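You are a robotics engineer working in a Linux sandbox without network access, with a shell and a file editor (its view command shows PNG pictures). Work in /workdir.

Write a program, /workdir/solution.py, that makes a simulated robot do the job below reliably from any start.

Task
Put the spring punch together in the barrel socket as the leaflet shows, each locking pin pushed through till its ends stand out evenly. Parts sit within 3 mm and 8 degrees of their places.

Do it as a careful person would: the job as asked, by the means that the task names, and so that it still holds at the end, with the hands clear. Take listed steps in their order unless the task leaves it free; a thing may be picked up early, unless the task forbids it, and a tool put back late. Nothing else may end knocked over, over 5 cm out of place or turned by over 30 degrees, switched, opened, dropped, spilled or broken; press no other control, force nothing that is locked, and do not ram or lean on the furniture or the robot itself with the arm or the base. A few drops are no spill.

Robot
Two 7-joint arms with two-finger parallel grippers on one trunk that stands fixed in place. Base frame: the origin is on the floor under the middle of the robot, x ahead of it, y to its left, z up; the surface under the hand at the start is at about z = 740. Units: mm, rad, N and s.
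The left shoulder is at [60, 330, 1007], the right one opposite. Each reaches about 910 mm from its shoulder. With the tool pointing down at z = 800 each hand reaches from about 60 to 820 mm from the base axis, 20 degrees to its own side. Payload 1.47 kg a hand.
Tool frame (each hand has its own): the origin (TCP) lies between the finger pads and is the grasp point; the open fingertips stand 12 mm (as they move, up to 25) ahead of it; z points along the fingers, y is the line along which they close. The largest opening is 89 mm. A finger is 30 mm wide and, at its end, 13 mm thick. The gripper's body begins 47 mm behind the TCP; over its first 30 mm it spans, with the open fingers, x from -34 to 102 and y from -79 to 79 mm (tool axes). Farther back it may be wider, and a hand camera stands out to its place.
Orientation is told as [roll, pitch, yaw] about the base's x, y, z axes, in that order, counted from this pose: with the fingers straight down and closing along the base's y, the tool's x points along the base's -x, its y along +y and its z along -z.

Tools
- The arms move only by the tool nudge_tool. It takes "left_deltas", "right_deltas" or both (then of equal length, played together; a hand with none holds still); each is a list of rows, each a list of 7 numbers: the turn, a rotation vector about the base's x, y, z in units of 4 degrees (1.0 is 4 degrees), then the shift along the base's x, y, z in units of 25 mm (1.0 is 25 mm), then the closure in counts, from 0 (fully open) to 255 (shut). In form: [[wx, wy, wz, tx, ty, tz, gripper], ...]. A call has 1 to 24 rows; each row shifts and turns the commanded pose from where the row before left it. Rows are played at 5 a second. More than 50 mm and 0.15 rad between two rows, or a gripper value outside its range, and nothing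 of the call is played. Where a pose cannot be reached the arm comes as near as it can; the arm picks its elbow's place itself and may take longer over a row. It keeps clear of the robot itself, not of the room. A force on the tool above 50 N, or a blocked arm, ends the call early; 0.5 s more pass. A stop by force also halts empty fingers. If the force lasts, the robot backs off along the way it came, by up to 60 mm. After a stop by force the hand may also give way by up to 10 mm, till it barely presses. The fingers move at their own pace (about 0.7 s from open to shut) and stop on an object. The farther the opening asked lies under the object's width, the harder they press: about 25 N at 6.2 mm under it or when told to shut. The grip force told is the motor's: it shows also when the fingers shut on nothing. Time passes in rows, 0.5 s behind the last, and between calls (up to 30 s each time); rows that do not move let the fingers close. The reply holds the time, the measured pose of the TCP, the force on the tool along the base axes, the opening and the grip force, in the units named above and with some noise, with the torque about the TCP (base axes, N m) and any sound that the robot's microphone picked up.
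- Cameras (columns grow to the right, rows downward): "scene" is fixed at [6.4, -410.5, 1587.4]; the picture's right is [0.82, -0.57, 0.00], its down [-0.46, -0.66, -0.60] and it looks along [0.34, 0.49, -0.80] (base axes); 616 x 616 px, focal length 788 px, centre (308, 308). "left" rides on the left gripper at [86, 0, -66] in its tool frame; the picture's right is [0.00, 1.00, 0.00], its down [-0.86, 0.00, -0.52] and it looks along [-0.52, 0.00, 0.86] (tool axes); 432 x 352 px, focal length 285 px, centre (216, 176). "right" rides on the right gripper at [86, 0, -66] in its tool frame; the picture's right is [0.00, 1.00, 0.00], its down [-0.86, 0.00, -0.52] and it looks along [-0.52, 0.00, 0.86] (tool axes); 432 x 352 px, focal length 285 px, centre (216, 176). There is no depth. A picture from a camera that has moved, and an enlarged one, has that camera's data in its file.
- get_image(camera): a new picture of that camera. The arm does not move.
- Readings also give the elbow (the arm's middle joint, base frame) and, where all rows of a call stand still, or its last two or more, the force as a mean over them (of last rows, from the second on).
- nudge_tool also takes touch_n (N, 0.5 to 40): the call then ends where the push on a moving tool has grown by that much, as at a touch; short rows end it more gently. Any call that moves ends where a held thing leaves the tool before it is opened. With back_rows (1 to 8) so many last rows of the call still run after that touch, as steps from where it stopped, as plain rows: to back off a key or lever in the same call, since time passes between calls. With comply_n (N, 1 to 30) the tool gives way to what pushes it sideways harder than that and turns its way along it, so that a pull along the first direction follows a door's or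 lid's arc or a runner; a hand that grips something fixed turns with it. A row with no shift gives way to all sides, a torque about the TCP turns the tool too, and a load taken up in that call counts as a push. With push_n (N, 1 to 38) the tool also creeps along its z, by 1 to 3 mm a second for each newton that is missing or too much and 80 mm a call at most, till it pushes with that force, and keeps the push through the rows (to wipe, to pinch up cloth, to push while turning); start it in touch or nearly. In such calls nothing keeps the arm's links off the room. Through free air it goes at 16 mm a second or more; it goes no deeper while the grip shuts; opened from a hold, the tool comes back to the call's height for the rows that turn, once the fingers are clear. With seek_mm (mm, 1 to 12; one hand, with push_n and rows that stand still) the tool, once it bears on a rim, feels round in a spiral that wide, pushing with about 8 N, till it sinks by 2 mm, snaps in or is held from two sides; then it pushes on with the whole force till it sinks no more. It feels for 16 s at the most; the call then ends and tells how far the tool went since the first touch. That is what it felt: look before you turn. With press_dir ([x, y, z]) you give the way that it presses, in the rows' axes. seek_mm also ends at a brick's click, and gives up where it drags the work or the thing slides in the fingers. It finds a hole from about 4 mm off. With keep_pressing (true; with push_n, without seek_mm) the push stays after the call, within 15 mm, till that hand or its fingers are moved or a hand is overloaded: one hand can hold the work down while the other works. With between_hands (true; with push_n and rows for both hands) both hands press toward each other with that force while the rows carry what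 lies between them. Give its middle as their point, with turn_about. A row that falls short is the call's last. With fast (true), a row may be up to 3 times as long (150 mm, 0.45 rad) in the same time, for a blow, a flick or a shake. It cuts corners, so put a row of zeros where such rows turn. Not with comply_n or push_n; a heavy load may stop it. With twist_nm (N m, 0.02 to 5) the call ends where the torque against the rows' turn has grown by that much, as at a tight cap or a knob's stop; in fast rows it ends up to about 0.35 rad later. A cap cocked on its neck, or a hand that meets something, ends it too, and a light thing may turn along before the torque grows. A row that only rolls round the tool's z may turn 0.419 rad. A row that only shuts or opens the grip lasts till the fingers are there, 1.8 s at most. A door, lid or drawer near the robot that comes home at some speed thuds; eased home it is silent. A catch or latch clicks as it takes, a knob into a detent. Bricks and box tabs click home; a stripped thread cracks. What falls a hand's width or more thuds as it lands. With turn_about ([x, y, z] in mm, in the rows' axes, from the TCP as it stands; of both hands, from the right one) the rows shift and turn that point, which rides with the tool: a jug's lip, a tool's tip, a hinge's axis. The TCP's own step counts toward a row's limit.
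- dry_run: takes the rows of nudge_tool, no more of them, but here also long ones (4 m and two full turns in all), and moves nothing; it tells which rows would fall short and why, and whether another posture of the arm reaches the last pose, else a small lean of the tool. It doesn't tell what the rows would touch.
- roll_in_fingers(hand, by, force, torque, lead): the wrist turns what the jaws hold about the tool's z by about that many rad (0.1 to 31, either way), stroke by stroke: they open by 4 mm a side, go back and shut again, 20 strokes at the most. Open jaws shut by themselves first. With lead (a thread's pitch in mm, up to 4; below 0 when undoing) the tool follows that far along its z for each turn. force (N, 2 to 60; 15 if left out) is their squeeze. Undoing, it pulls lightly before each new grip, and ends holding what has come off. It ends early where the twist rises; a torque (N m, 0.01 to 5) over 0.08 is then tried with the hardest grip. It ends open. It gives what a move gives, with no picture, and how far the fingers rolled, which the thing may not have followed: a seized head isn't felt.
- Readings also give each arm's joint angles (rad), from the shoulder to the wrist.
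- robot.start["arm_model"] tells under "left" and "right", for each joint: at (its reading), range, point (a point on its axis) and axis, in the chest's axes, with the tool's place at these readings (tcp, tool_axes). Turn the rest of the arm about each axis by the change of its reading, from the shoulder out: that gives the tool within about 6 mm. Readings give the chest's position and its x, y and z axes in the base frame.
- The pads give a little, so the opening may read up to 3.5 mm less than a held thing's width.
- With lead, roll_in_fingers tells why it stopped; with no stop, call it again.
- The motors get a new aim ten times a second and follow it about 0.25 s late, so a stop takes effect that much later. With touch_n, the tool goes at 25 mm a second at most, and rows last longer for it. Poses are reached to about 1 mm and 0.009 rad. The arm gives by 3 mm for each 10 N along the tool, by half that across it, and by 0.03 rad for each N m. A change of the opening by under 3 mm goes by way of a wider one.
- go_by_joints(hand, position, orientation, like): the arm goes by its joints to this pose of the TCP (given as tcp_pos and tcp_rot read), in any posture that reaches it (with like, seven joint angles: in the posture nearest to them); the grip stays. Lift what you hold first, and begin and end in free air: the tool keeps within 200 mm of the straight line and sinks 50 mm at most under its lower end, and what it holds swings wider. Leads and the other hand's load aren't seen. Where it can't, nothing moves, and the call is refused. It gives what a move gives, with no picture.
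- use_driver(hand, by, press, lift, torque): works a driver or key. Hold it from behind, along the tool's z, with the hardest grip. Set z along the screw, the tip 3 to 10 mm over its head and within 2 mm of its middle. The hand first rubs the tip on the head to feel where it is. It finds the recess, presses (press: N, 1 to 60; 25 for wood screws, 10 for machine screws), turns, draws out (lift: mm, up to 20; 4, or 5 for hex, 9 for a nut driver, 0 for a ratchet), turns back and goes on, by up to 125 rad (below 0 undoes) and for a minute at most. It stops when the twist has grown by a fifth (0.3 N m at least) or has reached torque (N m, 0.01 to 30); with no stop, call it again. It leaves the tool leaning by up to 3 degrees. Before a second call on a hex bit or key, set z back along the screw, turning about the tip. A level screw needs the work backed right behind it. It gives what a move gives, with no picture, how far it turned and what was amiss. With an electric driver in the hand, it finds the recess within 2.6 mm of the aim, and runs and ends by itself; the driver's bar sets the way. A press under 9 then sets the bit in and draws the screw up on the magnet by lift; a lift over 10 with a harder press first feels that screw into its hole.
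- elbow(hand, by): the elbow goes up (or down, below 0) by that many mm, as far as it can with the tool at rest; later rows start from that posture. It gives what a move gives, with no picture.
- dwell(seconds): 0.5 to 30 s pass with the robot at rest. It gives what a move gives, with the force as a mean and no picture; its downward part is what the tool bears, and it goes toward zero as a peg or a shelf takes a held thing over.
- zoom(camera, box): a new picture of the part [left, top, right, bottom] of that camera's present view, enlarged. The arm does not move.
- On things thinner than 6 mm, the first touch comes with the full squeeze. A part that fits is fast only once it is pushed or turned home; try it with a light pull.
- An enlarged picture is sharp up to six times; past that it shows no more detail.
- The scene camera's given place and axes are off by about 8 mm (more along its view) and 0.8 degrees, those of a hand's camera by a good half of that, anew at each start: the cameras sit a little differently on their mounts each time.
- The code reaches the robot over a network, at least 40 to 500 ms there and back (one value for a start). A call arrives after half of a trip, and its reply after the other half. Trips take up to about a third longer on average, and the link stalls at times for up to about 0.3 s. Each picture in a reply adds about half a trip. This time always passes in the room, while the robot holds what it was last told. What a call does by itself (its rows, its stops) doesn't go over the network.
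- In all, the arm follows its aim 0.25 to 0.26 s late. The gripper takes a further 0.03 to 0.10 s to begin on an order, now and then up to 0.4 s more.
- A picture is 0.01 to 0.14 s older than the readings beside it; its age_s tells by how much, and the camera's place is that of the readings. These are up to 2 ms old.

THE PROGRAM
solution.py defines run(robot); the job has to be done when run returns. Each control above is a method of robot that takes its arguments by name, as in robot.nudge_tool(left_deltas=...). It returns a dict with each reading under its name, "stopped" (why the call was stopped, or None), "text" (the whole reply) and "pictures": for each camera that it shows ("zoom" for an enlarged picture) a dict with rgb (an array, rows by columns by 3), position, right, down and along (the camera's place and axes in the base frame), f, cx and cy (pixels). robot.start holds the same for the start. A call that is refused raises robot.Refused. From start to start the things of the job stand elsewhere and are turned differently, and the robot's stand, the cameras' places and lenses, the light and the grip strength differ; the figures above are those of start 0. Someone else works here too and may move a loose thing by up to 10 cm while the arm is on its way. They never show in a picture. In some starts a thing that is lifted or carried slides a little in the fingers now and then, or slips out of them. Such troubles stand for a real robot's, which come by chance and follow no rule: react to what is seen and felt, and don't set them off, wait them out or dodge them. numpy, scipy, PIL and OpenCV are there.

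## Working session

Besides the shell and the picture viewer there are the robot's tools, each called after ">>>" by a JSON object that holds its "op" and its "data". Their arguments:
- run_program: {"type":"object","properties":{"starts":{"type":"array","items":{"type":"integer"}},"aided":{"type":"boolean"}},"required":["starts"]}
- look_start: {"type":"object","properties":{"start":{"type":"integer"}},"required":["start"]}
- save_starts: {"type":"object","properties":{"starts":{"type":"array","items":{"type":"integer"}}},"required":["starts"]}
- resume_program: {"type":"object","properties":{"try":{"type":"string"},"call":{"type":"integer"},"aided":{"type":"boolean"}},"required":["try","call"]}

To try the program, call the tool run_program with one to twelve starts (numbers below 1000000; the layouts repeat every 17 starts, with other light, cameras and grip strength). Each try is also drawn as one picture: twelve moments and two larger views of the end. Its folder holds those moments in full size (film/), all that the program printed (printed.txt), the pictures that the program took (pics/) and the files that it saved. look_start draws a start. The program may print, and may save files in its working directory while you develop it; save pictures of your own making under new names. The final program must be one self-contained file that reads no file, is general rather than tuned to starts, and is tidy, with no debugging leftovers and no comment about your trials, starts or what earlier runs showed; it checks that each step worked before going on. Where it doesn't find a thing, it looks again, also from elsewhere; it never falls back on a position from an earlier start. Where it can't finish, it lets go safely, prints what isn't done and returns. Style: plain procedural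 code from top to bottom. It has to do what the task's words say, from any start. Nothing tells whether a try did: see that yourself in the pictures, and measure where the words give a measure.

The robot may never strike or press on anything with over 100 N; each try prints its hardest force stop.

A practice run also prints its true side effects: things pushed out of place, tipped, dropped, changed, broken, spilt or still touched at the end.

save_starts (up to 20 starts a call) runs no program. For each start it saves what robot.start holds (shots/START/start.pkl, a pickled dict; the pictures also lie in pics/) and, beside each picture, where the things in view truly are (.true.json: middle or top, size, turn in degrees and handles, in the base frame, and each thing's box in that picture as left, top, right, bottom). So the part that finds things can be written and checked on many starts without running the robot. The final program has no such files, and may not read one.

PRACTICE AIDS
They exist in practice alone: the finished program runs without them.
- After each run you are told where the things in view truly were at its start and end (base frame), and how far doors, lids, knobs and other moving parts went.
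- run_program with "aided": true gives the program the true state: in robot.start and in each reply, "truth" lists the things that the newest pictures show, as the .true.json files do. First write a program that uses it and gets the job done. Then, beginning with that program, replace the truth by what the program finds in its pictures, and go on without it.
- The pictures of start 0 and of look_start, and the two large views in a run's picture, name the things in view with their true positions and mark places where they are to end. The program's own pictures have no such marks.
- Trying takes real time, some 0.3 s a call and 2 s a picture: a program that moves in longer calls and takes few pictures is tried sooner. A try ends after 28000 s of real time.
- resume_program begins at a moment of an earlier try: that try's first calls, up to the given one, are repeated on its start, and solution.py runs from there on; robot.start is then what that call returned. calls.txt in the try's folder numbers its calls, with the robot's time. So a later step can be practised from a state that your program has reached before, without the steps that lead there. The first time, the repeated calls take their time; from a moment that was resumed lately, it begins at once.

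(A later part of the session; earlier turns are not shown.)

```bash
cd /workdir; ls; ls src dev runs; wc src/*.py
```

```text
dev
pics
runs
shots
solution.py
src
start0
dev:
base.py
cal1.py
e1.py
e2.py
e3.py
e4.py
e5.py
e6.py
e7.py
e8.py
grid.py
hy.py
hy2.py
mont.py
vis0.py

runs:
002_start1
003_start2
005_start0
006_start0
007_start0
008_start0
009_start0
010_start0
011_start0
012_start0

src:
a_head.py
b_motion.py
c_cam.py
t_kin.py
   80   338  2411 src/a_head.py
  289  1569 12692 src/b_motion.py
   50   269  2315 src/c_cam.py
   14    34  1084 src/t_kin.py
  433  2210 18502 total
```

```bash
cd /workdir; cat src/a_head.py src/b_motion.py src/c_cam.py
```

```text
"""Assemble the spring punch in the barrel socket, in the order of the leaflet.

Units are mm, rad and N; places are in the base frame unless a name says otherwise.
"""
from types import SimpleNamespace as Record

import cv2
import numpy as np
from scipy import ndimage

HANDS = ("left", "right")
SIDE = {"left": 1, "right": -1}
OTHER = {"left": "right", "right": "left"}
X, Y, Z = np.eye(3)
DOWN = np.diag([-1.0, 1.0, -1.0])
SHUT = 255

# The hand camera as it is meant to sit: its place and its right, down and along, in tool axes.
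CAMERA_PLACE = np.array([86.0, 0.0, -66.0])
CAMERA_AXES = np.array([[0, 1, 0], [-0.8558, 0, -0.5173], [-0.5173, 0, 0.8558]])
CAMERA_LEAN = np.arctan2(0.5173, 0.8558)

# Radius and length of each part; a part's axis points to the end that is on top once it is fitted.
SIZE = {"barrel": (12.5, 85), "return spring": (5, 48), "plunger": (9, 140), "pin": (3, 40),
        "outer spring": (12, 38), "collar": (13, 8)}
POINT_LENGTH = 44

cell = Record()


class Setback(Exception):
    """A step did not go as planned and may be tried again."""


# ---------------------------------------------------------------- geometry

def unit(vector):
    return vector / (np.linalg.norm(vector, axis=-1, keepdims=True) + 1e-12)


def turn(vector):
    """Rotation matrix of a rotation vector."""
    return cv2.Rodrigues(np.asarray(vector, float))[0]


def turn_vector(rotation):
    return cv2.Rodrigues(rotation)[0].ravel()


def swing(start, goal):
    """Rotation vector of the shortest turn from one direction to another."""
    normal = np.cross(start, goal)
    return unit(normal) * np.arctan2(np.linalg.norm(normal), start @ goal)


def heading(angle):
    return np.array([np.cos(angle), np.sin(angle), 0.0])


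def wrap(angle, period=2 * np.pi):
    return (angle + period / 2) % period - period / 2


def axes_along(axis):
    """A rotation whose third column is the given direction."""
    across = unit(np.cross(Z if abs(axis[2]) < 0.9 else X, axis))
    return np.column_stack([across, np.cross(axis, across), axis])


def tool_axes(yaw, pitch=0.0, roll=0.0):
    """The tool pointing down, pitched about its closing line, rolled about its x and then yawed."""
    return turn(yaw * Z) @ turn(roll * X) @ turn(pitch * Y) @ DOWN


def yaw_and_tilt(axes):
    tilt = swing(-Z, axes[:, 2])
    flat = turn(-tilt) @ axes @ DOWN
    return np.arctan2(flat[1, 0], flat[0, 0]), tilt


# ---------------------------------------------------------------- the arms

def arm_chain(hand, joints):
    """Points on the joints, their axes, the TCP and the tool's axes at these joint angles."""
    model = cell.model[hand]
    rotation, shift = np.eye(3), cell.chest
    points, axes = [], []
    for point, axis, angle in zip(model["point"], model["axis"], joints - model["at"]):
        points.append(rotation @ point + shift)
        axes.append(rotation @ axis)
        rotation = rotation @ turn(axis * angle)
        shift = points[-1] - rotation @ point
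    return np.array(points), np.array(axes), rotation @ model["tcp"] + shift, rotation @ model["tool_axes"].T


def joints_now(hand):
    return np.array(cell.reading[hand + "_joint angles"])


def pose_now(hand):
    """The TCP and tool axes, from the joint readings: these are finer than the pose readings."""
    return arm_chain(hand, joints_now(hand))[2:]


def solve_arm(hand, place, axes, joints):
    """Joint angles near the given ones that reach the pose, or None."""
    for _ in range(40):
        points, joint_axes, tcp, tool = arm_chain(hand, joints)
        error = np.concatenate([(place - tcp) / 300, turn_vector(axes @ tool.T)])
        size = np.linalg.norm(error)
        if size < 0.002:
            return joints
        jacobian = np.hstack([np.cross(joint_axes, tcp - points) / 300, joint_axes]).T
        joints = joints + jacobian.T @ np.linalg.solve(jacobian @ jacobian.T + 0.002 * np.eye(6),
                                                       error * min(1, 0.4 / size))
    return None


def within_limits(hand, joints, margin):
    low, high = cell.model[hand]["range"].T
    return joints is not None and bool(np.all((joints > low + margin) & (joints < high - margin)))


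def posture_for(hand, place, axes):
    """An elbow-up posture that reaches the pose with room to spare, or None."""
    bearing = np.arctan2(330 - SIDE[hand] * place[1], place[0] - 60)
    yaw, tilt = yaw_and_tilt(axes)
    joints = np.array([bearing + 0.3, -0.3, -0.3, 2.1, -0.1, 1.3, SIDE[hand] * yaw + bearing - np.pi])
    joints = solve_arm(hand, place, axes, joints)
    if joints is None:
        return None
    joints[6] = wrap(joints[6])
    return joints if within_limits(hand, joints, 0.2) and joints[3] > 0.45 else None


# ---------------------------------------------------------------- clearance

def box(middle, axes, size):
    return Record(middle=np.asarray(middle, float), axes=axes, half=np.array(size) / 2, round=False)


def rod(start, end, radius):
    length = np.linalg.norm(end - start)
    return Record(middle=(start + end) / 2, axes=axes_along(unit(end - start)),
                  half=np.array([radius, radius, length / 2]), round=True)


def distance_to(solid, points):
    local = np.abs((points - solid.middle) @ solid.axes)
    if solid.round:
        beyond = np.column_stack([np.hypot(local[:, 0], local[:, 1]), local[:, 2]]) - solid.half[1:]
    else:
        beyond = local - solid.half
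    return np.linalg.norm(np.maximum(beyond, 0), axis=1) + np.minimum(beyond.max(axis=1), 0)


def box_skin(x, y, z, spacing):
    """Points on the faces of a box given by its three ranges."""
    lines = [np.linspace(*span, int(np.ceil(abs(span[1] - span[0]) / spacing)) + 1) for span in (x, y, z)]
    grid = np.stack(np.meshgrid(*lines, indexing="ij"), axis=-1)
    outside = np.ones(grid.shape[:3], bool)
    outside[1:-1, 1:-1, 1:-1] = False
    return grid[outside]


HAND_BODY = np.vstack([box_skin(*spans, 10) for spans in [
    ((-28, 28), (-50, 50), (-65, -39)), ((-34, 34), (-53, 53), (-110, -65)),
    ((-40, 40), (-53, 53), (-200, -110)), ((-8, 8), (-86, 86), (-86, -41)),
    ((70, 105), (-14, 14), (-100, -62)), ((35, 80), (-5, 5), (-128, -92)),
    ((-58, -32), (-18, 18), (-120, -79))]])


def fingertip_reach(opening):
    """How far the fingertips stand ahead of the TCP: the fingers swing on links 55 mm long."""
    return np.sqrt(55 ** 2 - (opening / 2 - 9) ** 2) - 30


def finger_points(opening):
    tip, inner = fingertip_reach(opening), opening / 2
    finger = np.vstack([box_skin((-16, 16), (inner, inner + 6.5), (tip - 9, tip), 4),
                        box_skin((-16, 16), (inner, inner + 13.5), (tip - 40, tip - 9), 6),
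                        box_skin((-15, 15), (inner + 2, inner + 29), (-40, tip - 42), 9)])
    return np.vstack([finger, finger * [1, -1, 1]])


def part_solids(part):
    radius, length = SIZE[part.kind]
    foot, top = part.middle - part.axis * length / 2, part.middle + part.axis * length / 2
    if part.kind != "plunger":
        return [rod(foot, top, radius)]
    shoulder = foot + part.axis * POINT_LENGTH
    return [rod(shoulder, top, radius), rod(foot, shoulder, 3)]


def part_points(part):
    ring = np.array([heading(angle) for angle in np.arange(8) * np.pi / 4])
    return np.vstack([solid.middle + (ring * solid.half[0] + level * Z) @ solid.axes.T
                      for solid in part_solids(part)
                      for level in np.linspace(-1, 1, int(solid.half[2] / 5) + 2) * solid.half[2]])


def arm_spine(hand, joints):
    """Points along the forearm and the wrist; these links are 55 mm thick around them."""
    points, axes, tcp, tool = arm_chain(hand, joints)
    forearm = np.linspace(points[3], points[4], 9)
    return np.vstack([forearm, np.linspace(points[4], tcp - 215 * tool[:, 2], 3)])


def arm_solids(hand):
    points, _, tcp, tool = arm_chain(hand, joints_now(hand))
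    return [rod(points[3], points[4], 65), rod(points[4], tcp - 215 * tool[:, 2], 65),
            box(tcp + tool @ [23, 0, -150], tool, (164, 172, 222)), box(tcp - 7 * tool[:, 2], tool, (34, 130, 66))]


def obstacles(hand, without=()):
    """All solids that this hand has to keep clear of, other than the given parts."""
    solids = [solid for group in cell.fixtures.values() for solid in group] + arm_solids(OTHER[hand])
    return solids + [solid for part in cell.loose + cell.fitted if not any(part is skip for skip in without)
                     for solid in part_solids(part)]


def gap(points, solids):
    """The least distance from these points to the solids; far ones count as 60 mm."""
    low, high = points.min(axis=0) - 60, points.max(axis=0) + 60
    least = 60.0
    for solid in solids:
        extent = np.abs(solid.axes) @ solid.half
        if np.all(solid.middle + extent > low) and np.all(solid.middle - extent < high):
            least = min(least, distance_to(solid, points).min())
    return least


def clearance(hand, place, axes, joints, tool_points, solids):
    """The least distance of the arm, the hand and the given points in tool axes from solids and bench."""
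    points = place + np.vstack([HAND_BODY, tool_points]) @ axes.T
    spine = arm_spine(hand, joints)
    links = min(min(distance_to(solid, spine).min() for solid in solids), spine[:, 2].min() - cell.bench) - 65
    return min(gap(points, solids), points[:, 2].min() - cell.bench, links)


def carried_points(hand):
    """The fingers as they stand and what they hold, in tool axes."""
    fingers = finger_points(min(cell.reading[hand + "_grip_width"], 89))
    return fingers if cell.held[hand] is None else np.vstack([fingers, part_points(cell.held[hand])])


# ---------------------------------------------------------------- moving

def poses_between(start, goal, spin, pace):
    """Poses from start to goal, at most pace mm apart, that yaw by spin on the way."""
    yaw, tilt = yaw_and_tilt(start[1])
    lean = yaw_and_tilt(goal[1])[1] - tilt
    count = max(np.linalg.norm(goal[0] - start[0]) / pace, np.hypot(spin, np.linalg.norm(lean)) / 0.13)
    count = max(1, int(np.ceil(count)))
    return [(start[0] + share * (goal[0] - start[0]), turn(tilt + share * lean) @ tool_axes(yaw + share * spin))
            for share in np.arange(1, count + 1) / count]


def shortest_spin(start_axes, goal_axes):
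    return wrap(yaw_and_tilt(goal_axes)[0] - yaw_and_tilt(start_axes)[0])


def play(hand, poses, **options):
    """Lead the commanded pose through these poses. True if a touch that was asked for ended it."""
    rows, (place, axes) = [], cell.aim[hand]
    for next_place, next_axes in poses:
        rows.append([*(turn_vector(next_axes @ axes.T) / np.radians(4)), *((next_place - place) / 25),
                     cell.closure[hand]])
        place, axes = next_place, next_axes
    for first in range(0, len(rows), 24):
        chunk = np.array(rows[first:first + 24]).tolist()
        cell.reading = cell.robot.nudge_tool(**{hand + "_deltas": chunk}, **options)
        reason = cell.reading["stopped"]
        if reason:
            cell.aim[hand] = pose_now(hand)
            if "as much as was asked" in reason:
                return True
            raise Setback(reason)
    cell.aim[hand] = (place, axes)
    return False


def slide(hand, place, axes=None, pace=30.0, **options):
    """Go straight to a pose. True if a touch ended the move."""
    axes = cell.aim[hand][1] if axes is None else axes
    spin = shortest_spin(cell.aim[hand][1], axes)
    return play(hand, poses_between(cell.aim[hand], (place, axes), spin, pace), **options)


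def settle(hand, place, axes, tolerance=0.8, tries=5):
    """Go to a nearby pose and take out what the joints' play leaves of the error."""
    for _ in range(tries):
        tcp, tool = pose_now(hand)
        if np.linalg.norm(place - tcp) < tolerance and np.linalg.norm(turn_vector(axes @ tool.T)) < 0.01:
            return
        cell.aim[hand] = (tcp, tool)
        slide(hand, place, axes, pace=15.0)


def set_opening(hand, opening):
    """Open or shut the fingers and give the width at which they stop."""
    cell.closure[hand] = SHUT if opening == 0 else float(np.clip((88.9 - opening) / 0.35, 0, SHUT))
    play(hand, [cell.aim[hand]] * 2)
    return cell.reading[hand + "_grip_width"]


def route_is_clear(hand, poses, margin):
    joints, points, solids = joints_now(hand), carried_points(hand), obstacles(hand)
    here = clearance(hand, *cell.aim[hand], joints, points, solids)
    for step, (place, axes) in enumerate(poses):
        joints = solve_arm(hand, place, axes, joints)
        if not within_limits(hand, joints, 0.01):
            return False
        needed = min(margin, here - 1) if step < 4 else margin
        if clearance(hand, place, axes, joints, points, solids) < needed:
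            return False
    return True


def find_route(hand, place, axes, margin):
    """The lowest clear way to a pose: straight, or up, across and down."""
    start, goal = cell.aim[hand], (place, axes)
    pace = 45.0 if cell.held[hand] is None else 30.0
    spin = shortest_spin(start[1], axes)
    wanted = posture_for(hand, place, axes)
    if wanted is not None:
        spin += 2 * np.pi * np.round((SIDE[hand] * (wanted[6] - joints_now(hand)[6]) - spin) / (2 * np.pi))
    poses = poses_between(start, goal, spin, pace)
    if route_is_clear(hand, poses, margin + 4):
        return poses
    for back in (0, 80):
        for lift in (0, 25, 50, 80, 120, 170, 230):
            level = max(start[0][2], place[2]) + lift
            corners = [start, (np.array([start[0][0] - back, start[0][1], level]), start[1]),
                       (np.array([place[0] - back, place[1], level]), axes), goal]
            poses = []
            for first, second, leg_spin in zip(corners, corners[1:], (0, spin, 0)):
                if leg_spin or np.linalg.norm(second[0] - first[0]) > 1:
                    poses += poses[-1:] + poses_between(first, second, leg_spin, pace)
            if route_is_clear(hand, poses, margin):
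                return poses
    return None


def travel(hand, place, axes, margin=10.0):
    """Take the hand to a pose by a way that is clear of everything known."""
    if cell.reading[hand + "_elbow"][2] < cell.chest[2] + 120 and cell.aim[hand][0][2] > cell.bench + 120:
        cell.reading = cell.robot.elbow(hand=hand, by=150)
    poses = find_route(hand, place, axes, margin)
    if poses is None:
        raise Setback("no clear way for the %s hand" % hand)
    play(hand, poses)
    if np.linalg.norm(pose_now(hand)[0] - place) > 12:
        cell.aim[hand] = pose_now(hand)
        raise Setback("the %s hand fell short" % hand)


def reachable(hand, place, axes, tool_points, solids, margin):
    joints = posture_for(hand, place, axes)
    return joints is not None and clearance(hand, place, axes, joints, tool_points, solids) >= margin


def park(hand):
    """Take the hand out of the way, to its own side."""
    place = np.array([290.0, SIDE[hand] * 400.0, cell.bench + 280])
    if np.linalg.norm(cell.aim[hand][0] - place) > 5:
        travel(hand, place, tool_axes(SIDE[hand] * 1.0))


# ---------------------------------------------------------------- pictures

def camera_pose(view, mount):
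    """Place and axes (rows) of a hand camera whose mount is off by this shift and rotation vector."""
    return view.tcp + view.tool @ (CAMERA_PLACE + mount[:3]), CAMERA_AXES @ (view.tool @ turn(mount[3:])).T


def project(view, points):
    local = (points - view.place) @ view.axes.T
    return local[..., :2] / local[..., 2:] * view.focal + view.centre


def take_view(hand, target=None, width=None):
    """A picture from a hand camera, enlarged to show about width mm around the target."""
    view = Record(hand=hand, focal=cell.focal[hand], centre=np.array([216.0, 176.0]),
                  opening=cell.reading[hand + "_grip_width"])
    view.tcp, view.tool = pose_now(hand)
    view.place, view.axes = camera_pose(view, cell.mount[hand])
    share = 16 if target is None else width * view.focal / ((target - view.place) @ view.axes[2]) / 27
    if share > 15:
        picture = cell.robot.get_image(camera=hand)["pictures"][hand]
    else:
        size = np.array([27, 22]) * max(3, int(np.ceil(share)))
        corner = np.clip(project(view, target) - size / 2, 0, [432, 352] - size).astype(int)
        picture = cell.robot.zoom(camera=hand, box=[*corner.tolist(), *(corner + size).tolist()])["pictures"]["zoom"]
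    view.rgb, view.focal = picture["rgb"], picture["f"]
    view.centre = np.array([picture["cx"], picture["cy"]])
    return view


def viewpoint(target, axes, distance):
    """The TCP at which the camera has the target in the middle of its picture."""
    return target - axes @ (CAMERA_AXES[2] * distance + CAMERA_PLACE)


def begin(robot):
    start = robot.start
    cell.robot, cell.reading = robot, start
    cell.chest = np.array([0.0, 0.0, start["chest position"][2]])
    cell.model = {hand: {key: np.array(value, float) for key, value in start["arm_model"][hand].items()}
                  for hand in HANDS}
    cell.focal = {hand: start["pictures"][hand]["f"] for hand in HANDS}
    cell.mount = {hand: np.zeros(6) for hand in HANDS}
    cell.aim = {hand: pose_now(hand) for hand in HANDS}
    cell.closure = {hand: 0.0 for hand in HANDS}
    cell.held = {hand: None for hand in HANDS}
    cell.bench = 740.0
    cell.fixtures, cell.loose, cell.fitted = {}, [], []
```

```bash
cd /workdir; cat dev/vis0.py dev/cal1.py dev/base.py; cat dev/mont.py; ls shots/0 shots/0/pics; cat shots/0/pics/000_scene.true.json | head -c 3000
```

```text
import numpy as np, pickle, cv2
from scipy.optimize import least_squares
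from scipy.ndimage import map_coordinates, gaussian_filter1d
from base import *
def mkcam(p,tcp,m):
    t,R=tcp
    Rc=(R@Rot.from_rotvec(m[3:6]).as_matrix()@CAM_R.T).T
    return dict(p=t+R@(CAM_P+m[:3]),R=Rc,f=p['f']*(1+(m[6] if len(m)>6 else 0)),cx=p['cx'],cy=p['cy'])
def proj(c,X):
    q=(np.asarray(X)-c['p'])@c['R'].T
    return q[...,:2]/q[...,2:]*c['f']+[c['cx'],c['cy']]
def ray(c,uv):
    uv=np.asarray(uv,float)
    d=np.concatenate([(uv-[c['cx'],c['cy']])/c['f'],np.ones(uv.shape[:-1]+(1,))],-1)@c['R']
    return d/np.linalg.norm(d,axis=-1,keepdims=True)
def onz(c,uv,z):
    d=ray(c,uv); return c['p']+d*((z-c['p'][2])/d[...,2:])
def steps(img,uv,n,w,sig=1.0):
    """img rises along n; returns offset & strength"""
    s=np.arange(-w-3,w+3.01,0.5)
    t=np.stack([-n[:,1],n[:,0]],1)
    pr=0
    for k in(-1.5,0,1.5):
        P=uv[:,None]+s[None,:,None]*n[:,None]+k*t[:,None]-0.5
        pr=pr+map_coordinates(img,[P[...,1],P[...,0]],order=1,mode='nearest')/3
    g=gaussian_filter1d(pr,sig*2,axis=1,order=1)*2
    i=np.argmax(g[:,6:-6],1)+6; k=np.arange(len(i))
    a,b,c=g[k,i-1],g[k,i],g[k,i+1]
    o=s[i]+0.5*np.clip(0.5*(a-c)/np.minimum(a-2*b+c,-1e-9),-1,1)
    H,W=img.shape
    ok=(uv[:,0]>4)&(uv[:,0]<W-4)&(uv[:,1]>4)&(uv[:,1]<H-4)
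    return o,b*ok
def gn(res,x,x0,sd,scale=0.5,iters=6):
    """robust Gauss-Newton with a prior x0 +- sd"""
    x=np.array(x,float); sd=np.asarray(sd,float); free=np.flatnonzero(sd>0)
    for _ in range(iters):
        r=res(x); J=np.zeros((len(r),len(free)))
        for k,j in enumerate(free):
            y=x.copy(); y[j]+=sd[j]*1e-3; J[:,k]=(res(y)-r)*1e3
        w=1/(1+(r/scale)**2)**0.75/scale**2
        H=J.T@(J*w[:,None])+np.eye(len(free))
        x[free]-=np.linalg.solve(H,J.T@(w*r)+((x-x0)[free]/sd[free]))*sd[free]
    return x
from vis0 import *
import sys
d=sys.argv[1]
V=[pickle.load(open(f'{d}/cal{i}.pkl','rb')) for i in range(10)]
# params: mount7, socket x,y,yaw, ztable, plate a,b,h, block a,b,H, hole
x0=np.array([0,0,0,0,0,0,0, 319,-10,0,740, 30,58,8, 23,25,30, 13.5])
def rect(a,b,z,cam,zlow,x,n=14,inner=False):
    C=np.array([x[7],x[8],x[10]]); Rz=rz(x[9]); P=[];N=[]
    for ax,sg in((0,1),(0,-1),(1,1),(1,-1)):
        nn=np.zeros(3); nn[ax]=sg; tt=np.zeros(3); tt[1-ax]=1
        h=(a,b)[ax]; l=(a,b)[1-ax]
        face=((cam['p']-C)@(Rz@nn))>h
        u=np.linspace(-.85,.85,n)[:,None]
        P.append(C+(nn*h+tt*l*u+[0,0,zlow if (face and zlow is not None) else z])@Rz.T); N.append(np.tile([Rz@nn,Rz@tt],(n,1,1)))
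    return np.vstack(P),np.vstack(N)
def model(x,cam):
    return [rect(x[11],x[12],x[13],cam,0,x),rect(x[14],x[15],x[16],cam,x[13],x),rect(x[17],x[17],x[16],cam,None,x)]
x=x0.copy()
for it,w in enumerate((14,8,6,6)):
    obs=[]
    for v in V:
        cam=mkcam(v,v['tcp'],x[:7]); I=v['rgb'].astype(float)
        feats=[I[...,0]-I[...,1],I[...,1]-I[...,0],I.mean(2)]
        o=[]
        for (P,N),F,thr in zip(model(x,cam),feats,(6,3,2)):
            uv=proj(cam,P); t=proj(cam,P+N[:,1])-uv; t/=np.linalg.norm(t,axis=1)[:,None]
            n=np.stack([-t[:,1],t[:,0]],1); n*=np.sign(((proj(cam,P+N[:,0])-uv)*n).sum(1))[:,None]
            off,st=steps(F,uv,n,w)
            o.append((uv+n*off[:,None],n,st>thr))
        obs.append((cam,o))
    def res(y,split=False):
        R=[]
        for v,(c0,o) in zip(V,obs):
            cam=mkcam(v,v['tcp'],y[:7])
            R.append(np.concatenate([((proj(cam,P)-q)*n).sum(1)[ok] for (P,N),(q,n,ok) in zip(model(y,c0),o)][:2]))
        if split: return R
        return np.concatenate(R)
    x=gn(res,x,x0,[4,4,4,.01,.01,.01,0,5,5,.05,3,3,3,3,3,3,3,0],scale=w/6)
    print(x[:3],x[3:7]*1000,x[7:],[round(float(np.median(np.abs(r))),2) for r in res(x,True)])
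W=[]
for v,(c0,o) in zip(V,obs):
    cam=mkcam(v,v['tcp'],x[:7]); im=cv2.resize(v['rgb'],None,fx=2,fy=2)
    for (P,N),(q,n,ok) in zip(model(x,cam),o):
        for a in proj(cam,P): cv2.circle(im,(int(a[0]*2),int(a[1]*2)),1,(255,0,0),-1)
    W.append(im)
Image.fromarray(np.vstack([np.hstack(W[0:2]),np.hstack(W[4:6])])).save('/tmp/a.png')
for v,(c0,o) in zip(V,obs):
    cam=mkcam(v,v['tcp'],x[:7]); A=[];B=[]
    for (P,N),(q,n,ok) in list(zip(model(x,c0),o))[:2]:
        uv=proj(cam,P); m=uv-uv.mean(0)
        A.append(np.c_[n,(n[:,1]*m[:,0]-n[:,0]*m[:,1])/100,(n*m).sum(1)/100][ok]); B.append(((q-uv)*n).sum(1)[ok])
    A=np.vstack(A);B=np.concatenate(B); w=np.ones(len(B))
    for _ in range(10):
        s=np.linalg.lstsq(A*w[:,None],B*w,rcond=None)[0]; r=B-A@s; w=1/np.sqrt(1+(r/.3)**2)
    mm=np.linalg.norm(cam['p']-[317,-10,750])/cam['f']
    print('shift mm',s[:2]*mm,'rot mrad, scale ppt',s[2:]*10,'res',np.median(abs(r)).round(2),v['reading']['right_joint angles'])
import numpy as np, time, pickle
from PIL import Image
from scipy.spatial.transform import Rotation as Rot
np.set_printoptions(precision=2,suppress=True,linewidth=200)
D=np.radians
R0=np.diag([-1.,1,-1])
S={}
def rpy(r): return Rot.from_euler('xyz',r).as_matrix()@R0
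def rz(a): return Rot.from_rotvec([0,0,a]).as_matrix()
def ry(a): return Rot.from_rotvec([0,a,0]).as_matrix()
def rx(a): return Rot.from_rotvec([a,0,0]).as_matrix()
def rvec(R): return Rot.from_matrix(R).as_rotvec()
def init(robot):
    S['robot']=robot; S['r']=robot.start; S['M']=robot.start.get('arm_model') or MODEL
    S['g']={h:(0 if robot.start[h+'_grip_width']>85 else (255 if robot.start[h+'_grip_force']>5 else cnt(robot.start[h+'_grip_width']))) for h in('left','right')}
    S['c']={h:pose(h) for h in('left','right')}
def cnt(w): return float(np.clip((88.9-w)/0.35,0,255))
def upd(r):
    S['r']=r; return r
def fk(h,q):
    M=S['M'][h]; R=np.eye(3); t=np.zeros(3)
    for a,p,d in zip(M['axis'],M['point'],np.array(q)-M['at']):
        a=np.array(a)/np.linalg.norm(a); Q=Rot.from_rotvec(a*d).as_matrix(); t=t+R@(p-Q@p); R=R@Q
    return R@M['tcp']+t+[0,0,1007],Rot.from_matrix(R@np.array(M['tool_axes']).T).as_matrix()
def told(h):
    r=S['r']; return np.array(r[h+'_tcp_pos'],float), rpy(r[h+'_tcp_rot'])
def pose(h):
    return fk(h,S['r'][h+'_joint angles']) if S['M'] else told(h)
def move(h,p=None,R=None,g=None,step=40,turn=0.14,settle=0,**kw):
    p0,Ra=S['c'][h]
    p=p0 if p is None else np.array(p,float); R=Ra if R is None else R
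    if g is not None: S['g'][h]=g
    w=rvec(R@Ra.T); d=p-p0
    n=max(1,int(np.ceil(max(np.linalg.norm(d)/step,np.linalg.norm(w)/turn))))
    rows=[list(w/n/np.radians(4))+list(d/n/25)+[S['g'][h]]]*n+[[0]*6+[S['g'][h]]]*settle
    for i in range(0,len(rows),24):
        r=upd(S['robot'].nudge_tool(**{h+'_deltas':rows[i:i+24]},**kw))
        if r['stopped']:
            print('STOP',r['stopped'][:70]); S['c'][h]=pose(h); return r
    S['c'][h]=(p,R)
    if 'push_n' in kw or 'comply_n' in kw: S['c'][h]=pose(h)
    return r
def goto(h,p,R=None,tol=0.7,**kw):
    R=S['c'][h][1] if R is None else R
    r=move(h,p,R,**kw)
    for i in range(4):
        a,b=pose(h)
        if r['stopped'] or (np.linalg.norm(a-p)<tol and np.linalg.norm(rvec(b@R.T))<0.006): break
        if np.linalg.norm(a-p)>10: print('SHORT',h,a-p,rvec(b@R.T),r[h+'_joint angles']); S['c'][h]=pose(h); break
        S['c'][h]=(a,b); r=move(h,p,R)
    return r
def rel(h,d,**kw): return move(h,S['c'][h][0]+d,**kw)
def err(h,p,R):
    a,b=pose(h); return np.round(a-p,2),np.round(1000*rvec(b@R.T),1)
def st(h,tag=''):
    r=S['r']; print(tag,h,'fk',pose(h)[0],'told',r[h+'_tcp_pos'],r[h+'_tcp_rot'],'F',r.get(h+'_mean force',r[h+'_force']),'T',r[h+'_wrist_torque'],'w',r[h+'_grip_width'],r[h+'_grip_force'],[l for l in r['text'].split('\n') if not l.startswith(('left','right','time','chest','hardest','stops so','stopped in'))] or '')
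def tr(name):
    return [x for x in S['r']['truth']['things'] if name in x['name']] if isinstance(S['r']['truth'],dict) else [x for x in S['r']['truth'] if name in x['name']]
def shot(cam,name,box=None):
    if box is None:
        r=S['robot'].get_image(camera=cam); p=r['pictures'][cam]
    else:
        r=S['robot'].zoom(camera=cam,box=[int(x) for x in box]); p=r['pictures']['zoom']
    p=dict(p); p['reading']={k:v for k,v in S['r'].items() if k not in('pictures',)}
    p['truth']=r.get('truth'); p['cam']=cam
    p['poses']={h:pose(h) for h in('left','right')}
    if cam!='scene': p['tcp']=pose(cam)
    pickle.dump(p,open(name+'.pkl','wb')); Image.fromarray(p['rgb']).save(name+'.png')
    return p
CAM_P=np.array([86.,0,-66]); A=np.arctan2(.5173,.8558)
CAM_R=np.array([[0,1,0],[-np.cos(A),0,-np.sin(A)],[-np.sin(A),0,np.cos(A)]])
def aim(target,R,dist):
    """TCP position so that the camera looks at target from dist"""
    return np.array(target,float)-R@CAM_R[2]*dist-R@CAM_P
def zbox(k,c=(216,176)):
    n=int(round(16/k)); w,h=27*n,22*n
    l=int(np.clip(c[0]-w/2,0,432-w)); t=int(np.clip(c[1]-h/2,0,352-h)); return [l,t,l+w,t+h]
def look(h,name,X,k):
    p,R=pose(h); q=CAM_R@(R.T@(np.array(X)-p)-CAM_P)
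    return shot(h,name,zbox(k,q[:2]/q[2]*285.1+[216,176]))
def slook(name,X,w=110):
    if 'sc' not in S: S['sc']=S['robot'].start['pictures'].get('scene') or S['robot'].get_image(camera='scene')['pictures']['scene']
    c=S['sc']
    d=np.array(X)-c['position']; u=np.array([d@c['right'],d@c['down']])/(d@c['along'])*c['f']+308
    l,t=np.clip(u-w/2,0,616-w).astype(int); return shot('scene',name,[l,t,l+w,t+w])

MODEL={'left': {'at': [0.64856, -0.42324, -0.29374, 2.24781, -0.12374, 1.30289, -2.72935], 'range': [[-3.05433, 3.05433], [-2.02458, 2.05949], [-3.05433, 3.05433], [-0.05236, 3.15905], [-3.05433, 3.05433], [-1.65806, 3.10669], [-3.05433, 3.05433]], 'point': [[60.0, 330.0, 0.0], [60.0, 330.0, 0.0], [-35.9, 402.7, 267.1], [9.8, 387.1, 287.8], [334.9, 255.4, 271.3], [334.9, 255.4, 271.3], [404.5, 224.9, 174.3]], 'axis': [[0.0, 0.0, -1.0], [0.6041, 0.7969, 0.0], [0.3273, -0.2481, -0.9117], [0.3678, 0.9223, -0.1189], [-0.8835, 0.3865, 0.2648], [0.4008, 0.9162, 0.0], [0.0, -0.0001, 1.0]], 'slides': [False, False, False, False, False, False, False], 'tcp': [404.5, 224.9, 24.5], 'tool_axes': [[-1.0, 0.0001, 0.0], [0.0001, 1.0, 0.0001], [0.0, 0.0001, -1.0]]}, 'right': {'at': [1.04772, -0.52796, -0.39148, 2.0834, -0.19338, 1.55299, -2.43264], 'range': [[-3.05433, 3.05433], [-2.02458, 2.05949], [-3.05433, 3.05433], [-0.05236, 3.15905], [-3.05433, 3.05433], [-1.65806, 3.10669], [-3.05433, 3.05433]], 'point': [[60.0, -330.0, 0.0], [60.0, -330.0, 0.0], [-13.7, -457.9, 253.1], [24.6, -431.5, 277.6], [295.3, -219.1, 347.5], [295.3, -219.1, 347.5], [353.0, -169.6, 250.5]], 'axis': [[0.0, 0.0, 1.0], [-0.8663, 0.4995, 0.0], [-0.2516, -0.4364, 0.8639], [-0.6361, 0.7473, 0.1922], [0.7591, 0.6508, -0.0179], [-0.6509, 0.7592, 0.0], [0.0, 0.0, -1.0]], 'slides': [False, False, False, False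, False, False, False], 'tcp': [353.0, -169.6, 100.7], 'tool_axes': [[-1.0, 0.0002, 0.0], [0.0002, 1.0, 0.0], [0.0, 0.0, -1.0]]}}

def brief(p,*names):
    print('  truth:','; '.join(f"{x['name']} {x['centre']} yaw {x['yaw']} tilt {x['tilt']}" for x in (p['truth'] or []) if any(n in x['name'] for n in names)))
import sys
from PIL import Image, ImageDraw
out=sys.argv[1]; cols=int(sys.argv[2]); sc=float(sys.argv[3]); fs=sys.argv[4:]
ims=[Image.open(f).convert('RGB') for f in fs]
ims=[i.resize((int(i.width*sc),int(i.height*sc)),Image.LANCZOS) for i in ims]
w=max(i.width for i in ims); h=max(i.height for i in ims)
W=Image.new('RGB',(w*cols,h*((len(ims)+cols-1)//cols)))
for k,(i,f) in enumerate(zip(ims,fs)):
    ImageDraw.Draw(i).text((3,3),f.split('/')[-1],fill=(255,255,0))
    W.paste(i,((k%cols)*w,(k//cols)*h))
W.save(out); print(W.size)
shots/0:
pics
start.pkl

shots/0/pics:
000_left.json
000_left.png
000_left.true.json
000_right.json
000_right.png
000_right.true.json
000_scene.json
000_scene.png
000_scene.true.json
{"time_s": 0.0, "things": [{"name": "drilled barrel", "centre": [449.0, 73.0, 782.0], "size": [25.0, 25.0, 85.0], "yaw": -78.0, "tilt": 0, "foot_top_z": [740.0, 825.0], "box": [365, 252, 388, 307]}, {"name": "return spring", "centre": [374.0, 162.0, 768.0], "size": [10.0, 10.0, 48.0], "yaw": -88.0, "tilt": 0, "foot_top_z": [744.0, 792.0], "box": [287, 255, 295, 277]}, {"name": "pointed plunger", "centre": [375.0, 104.0, 816.0], "size": [18.0, 18.0, 140.0], "yaw": -88.0, "tilt": 0, "foot_top_z": [746.0, 886.0], "box": [309, 230, 325, 290]}, {"name": "locking pin", "centre": [241.0, -180.0, 743.0], "size": [40.0, 6.0, 6.0], "yaw": -90.0, "tilt": 0, "foot_top_z": [740.0, 746.0], "box": [351, 516, 375, 547]}, {"name": "outer spring", "centre": [423.0, -129.0, 759.0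], "size": [24.0, 24.0, 38.0], "yaw": 65.0, "tilt": 0, "foot_top_z": [740.0, 778.0], "box": [448, 394, 472, 425]}, {"name": "brass collar", "centre": [254.0, 58.0, 744.0], "size": [26.0, 26.0, 8.0], "yaw": -128.0, "tilt": 0, "foot_top_z": [740.0, 748.0], "box": [247, 364, 268, 384]}, {"name": "locking pin", "centre": [238.0, -117.0, 743.0], "size": [40.0, 6.0, 6.0], "yaw": 158.0, "tilt": 0, "foot_top_z": [740.0, 746.0], "box": [310, 483, 345, 495]}, {"name": "pin rest", "centre": [327.0, -160.0, 752.0], "size": [64.0, 84.0, 24.0], "yaw": -90.0, "tilt": 0, "foot_top_z": [740.0, 764.0], "box": [366, 436, 458, 519]}, {"name": "plunger stand", "centre": [374.0, 164.0, 765.0], "size": [176.0, 64.0, 50.0], "yaw": -88.0, "tilt": 0, "foot_top_z": [740.0, 790.0], "box": [236, 225, 349, 333]}, {"name": "leaflet", "centre": [653.0, -10.0, 873.0], "size": [420.0, 193.0, 265.0], "yaw": -99.0, "tilt": 0, "foot_top_z": [740.0, 1005.0], "box": [393, 15, 598, 419]}, {"name": "scrap tray", "centre": [442.0, -550.0, 754.0], "size": [140.0, 90.0, 28.0], "yaw": -90.0, "tilt": 0, "foot_top_z": [740.0, 768.0]}]}
```

View /workdir/start0/pics/000_scene.png

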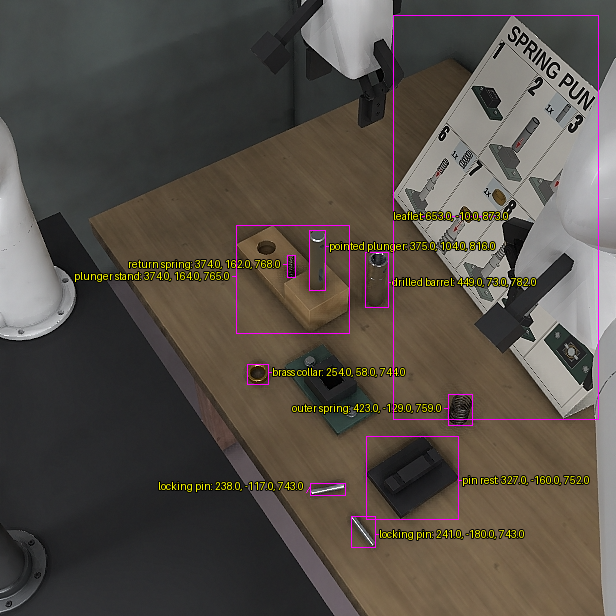

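View /workdir/start0/pics/000_right.png

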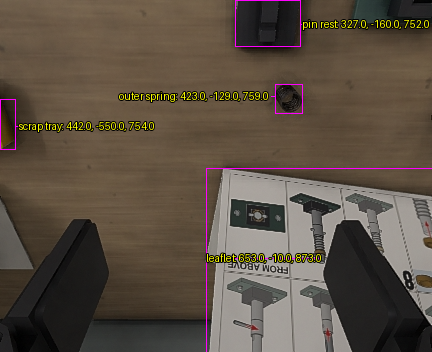

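```bash
cd /workdir; cat > dev/lay.py <<'E'
import json,glob,sys
def things(n):
    T={}
    for f in glob.glob(f'shots/{n}/pics/*.true.json'):
        for t in json.load(open(f))['things']:
            T[(t['name'],tuple(t['centre']))]=t
    return list(T.values())
if __name__=='__main__':
  for n in range(17):
    s=f'{n}: '
    for t in sorted(things(n),key=lambda t:t['name']):
        if t['name'] in('scrap tray',) or abs(t['centre'][1])>480: continue
        c=t['centre']; s+=f"{t['name'].split()[0][:4]}{t['name'].split()[-1][:3]}({c[0]:.0f},{c[1]:.0f},{c[2]:.0f}|{t['yaw']:.0f}{'/'+str(t['tilt']) if t['tilt'] and 'pin' not in t['name'] else ''}) "
    print(s)
E
python3 dev/lay.py; ls runs/005_start0 runs/006_start0 runs/012_start0 pics | head -120
```

```text
0: brascol(254,58,744|-128) drilbar(449,73,782|-78) leaflea(653,-10,873|-99) lockpin(241,-180,743|-90) lockpin(238,-117,743|158) outespr(423,-129,759|65) pinres(327,-160,752|-90) plunsta(374,164,765|-88) poinplu(375,104,816|-88) retuspr(374,162,768|-88) 
1: brascol(320,-193,744|68) drilbar(412,240,782|-179) leaflea(615,-118,873|-98) lockpin(385,-199,743|111) lockpin(249,-62,743|-32) outespr(346,-37,759|70) pinres(327,-260,752|-90) plunsta(282,104,765|-69) poinplu(304,48,816|-69) retuspr(283,102,768|-69) 
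2: brascol(481,-128,747|143/15) drilbar(216,-134,753|-91/90) leaflea(633,-68,873|-84) lockpin(477,-115,743|112) lockpin(262,38,743|-5) outespr(426,-90,759|-4) pinres(327,-260,752|-90) plunsta(387,92,765|-127) poinplu(351,45,816|-127) retuspr(386,91,768|-127) 
3: brascol(243,43,744|90) drilbar(482,63,782|-71) leaflea(608,-210,873|-82) lockpin(277,-370,743|80) lockpin(248,-55,743|-101) outespr(375,-154,759|-125) pinres(327,-260,752|-90) plunsta(394,43,765|-82) poinplu(402,-16,816|-82) retuspr(394,41,768|-82) 
4: brascol(229,-135,744|99) drilbar(247,-54,782|-76) leaflea(506,-61,873|-89) lockpin(280,-280,743|-154) lockpin(224,-162,743|151) outespr(461,262,759|112) pinres(327,-160,752|-90) plunsta(280,149,765|-80) poinplu(290,90,816|-80) retuspr(280,147,768|-80) 
5: brascol(295,-28,744|-14) drilbar(271,49,782|78) leaflea(654,-77,873|-103) lockpin(260,-370,743|33) lockpin(250,-91,743|-34) outespr(315,20,759|-83) pinres(327,-260,752|-90) plunsta(430,79,765|-110) poinplu(409,22,816|-110) retuspr(429,77,768|-110) 
6: brascol(226,-63,744|-71) drilbar(288,93,782|26) leaflea(558,-109,873|-86) lockpin(306,25,751|-19) lockpin(396,-78,743|44) outespr(429,160,759|-172) pinres(327,-160,752|-90) plunsta(354,216,765|-99) poinplu(346,157,816|-99) retuspr(354,214,768|-99) 
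7: brascol(452,174,744|122) drilbar(226,98,782|-25) leaflea(564,-175,873|-93) lockpin(393,-68,743|-170) lockpin(389,43,743|-20) outespr(237,-114,759|-57) pinres(327,-210,752|-90) plunsta(365,166,765|-76) poinplu(380,108,816|-76) retuspr(366,164,768|-76) 
8: brascol(320,-189,744|-18) drilbar(501,97,782|-69) leaflea(611,-239,873|-82) lockpin(279,74,743|-112) lockpin(233,-101,743|-30) outespr(374,-181,759|3) pinres(327,-260,752|-90) plunsta(362,112,765|-91) poinplu(361,52,816|-91) retuspr(362,110,768|-91) 
9: brascol(255,-8,744|26) drilbar(267,147,782|180) leaflea(615,-23,873|-91) lockpin(411,-304,743|141) lockpin(222,-155,743|140) outespr(450,36,759|124) pinres(327,-260,752|-90) plunsta(342,42,765|-91) poinplu(341,-18,816|-91) retuspr(342,40,768|-91) 
10: brascol(415,-176,744|78) drilbar(385,-91,782|10) leaflea(593,-208,873|-93) lockpin(259,49,743|6) lockpin(266,3,743|-57) outespr(245,110,759|-22) pinres(327,-260,752|-90) plunsta(377,72,765|-90) poinplu(377,12,816|-90) retuspr(377,70,768|-90) 
11: brascol(294,222,744|-145) drilbar(219,-157,782|125) leaflea(608,-41,873|-80) lockpin(370,-343,743|26) lockpin(409,-125,743|-90) outespr(283,120,759|-144) pinres(327,-260,752|-90) plunsta(404,75,765|-83) poinplu(411,16,816|-83) retuspr(404,73,768|-83) 
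12: brascol(427,-161,744|-44) drilbar(447,-49,782|171) leaflea(589,86,873|-87) lockpin(425,-245,743|-1) lockpin(260,-74,743|-115) outespr(244,130,759|151) pinres(327,-160,752|-90) plunsta(391,126,765|-119) poinplu(361,73,816|-119) retuspr(390,124,768|-119) 
13: brascol(369,85,744|-155) drilbar(465,49,782|-86) leaflea(671,45,873|-77) lockpin(298,79,743|155) lockpin(301,-232,743|-163) outespr(428,-10,759|62) pinres(377,-160,752|-90) plunsta(365,227,765|-108) poinplu(347,169,816|-108) retuspr(364,225,768|-108) 
14: brascol(620,4,744|35) drilbar(498,96,782|28) lockpin(549,165,743|-139) lockpin(683,-79,743|-5) outespr(495,44,759|-85) pinres(577,-110,752|-90) plunsta(673,179,765|-108) poinplu(654,122,816|-108) retuspr(672,177,768|-108) 
15: brascol(462,-1,744|-136) drilbar(237,61,782|130) leaflea(644,-190,873|-83) lockpin(240,-82,743|138) lockpin(423,-129,743|130) outespr(471,-113,759|146) pinres(327,-260,752|-90) plunsta(376,94,765|-99) poinplu(367,35,816|-99) retuspr(376,92,768|-99) 
16: brascol(543,321,744|-19) drilbar(387,87,782|-21) leaflea(700,34,873|-97) lockpin(461,-258,743|-126) lockpin(513,104,743|-123) outespr(524,-71,759|108) pinres(377,-160,752|-90) plunsta(397,222,765|-72) poinplu(416,164,816|-72) retuspr(398,220,768|-72) 
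pics:

runs/005_start0:
bar0.pkl
bar0.png
bar1.pkl
bar1.png
bar2.pkl
bar2.png
calls.txt
film
film.png
pics
pins.pkl
pins.png
plung0.pkl
plung0.png
plung1.pkl
plung1.png
printed.txt
rest0.pkl
rest0.png
rest1.pkl
rest1.png
rest2.pkl
rest2.png
ret.pkl
ret.png
sock0.pkl
sock0.png
sock1.pkl
sock1.png
solution.py

runs/006_start0:
cal0.pkl
cal0.png
cal1.pkl
cal1.png
cal2.pkl
cal2.png
cal3.pkl
cal3.png
cal4.pkl
cal4.png
cal5.pkl
cal5.png
cal6.pkl
cal6.png
cal7.pkl
cal7.png
cal8.pkl
cal8.png
cal9.pkl
cal9.png
calls.txt
film
film.png
fing0.pkl
fing0.png
fing120.pkl
fing120.png
fing180.pkl
fing180.png
fing230.pkl
fing230.png
fing255.pkl
fing255.png
fing255z.pkl
fing255z.png
fing60.pkl
fing60.png
pics
printed.txt
solution.py

runs/012_start0:
c1.pkl
c1.png
c2.pkl
c2.png
c4.pkl
c4.png
calls.txt
film
film.png
i0.pkl
i0.png
j0.pkl
j0.png
j1.pkl
j1.png
j2.pkl
j2.png
p0.pkl
p0.png
p1.pkl
p1.png
pics
printed.txt
s0.pkl
s0.png
s1.pkl
s1.png
s2.pkl
s2.png
s3.pkl
s3.png
s4.pkl
s4.png
solution.py
```

```bash
cd /workdir; python3 dev/mont.py /tmp/a.png 3 1 runs/005_start0/bar0.png runs/005_start0/bar1.png runs/005_start0/plung0.png runs/005_start0/plung1.png runs/005_start0/ret.png runs/005_start0/pins.png runs/005_start0/sock0.png runs/012_start0/c2.png runs/012_start0/s2.png
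```

```text
(1296, 1056)
```

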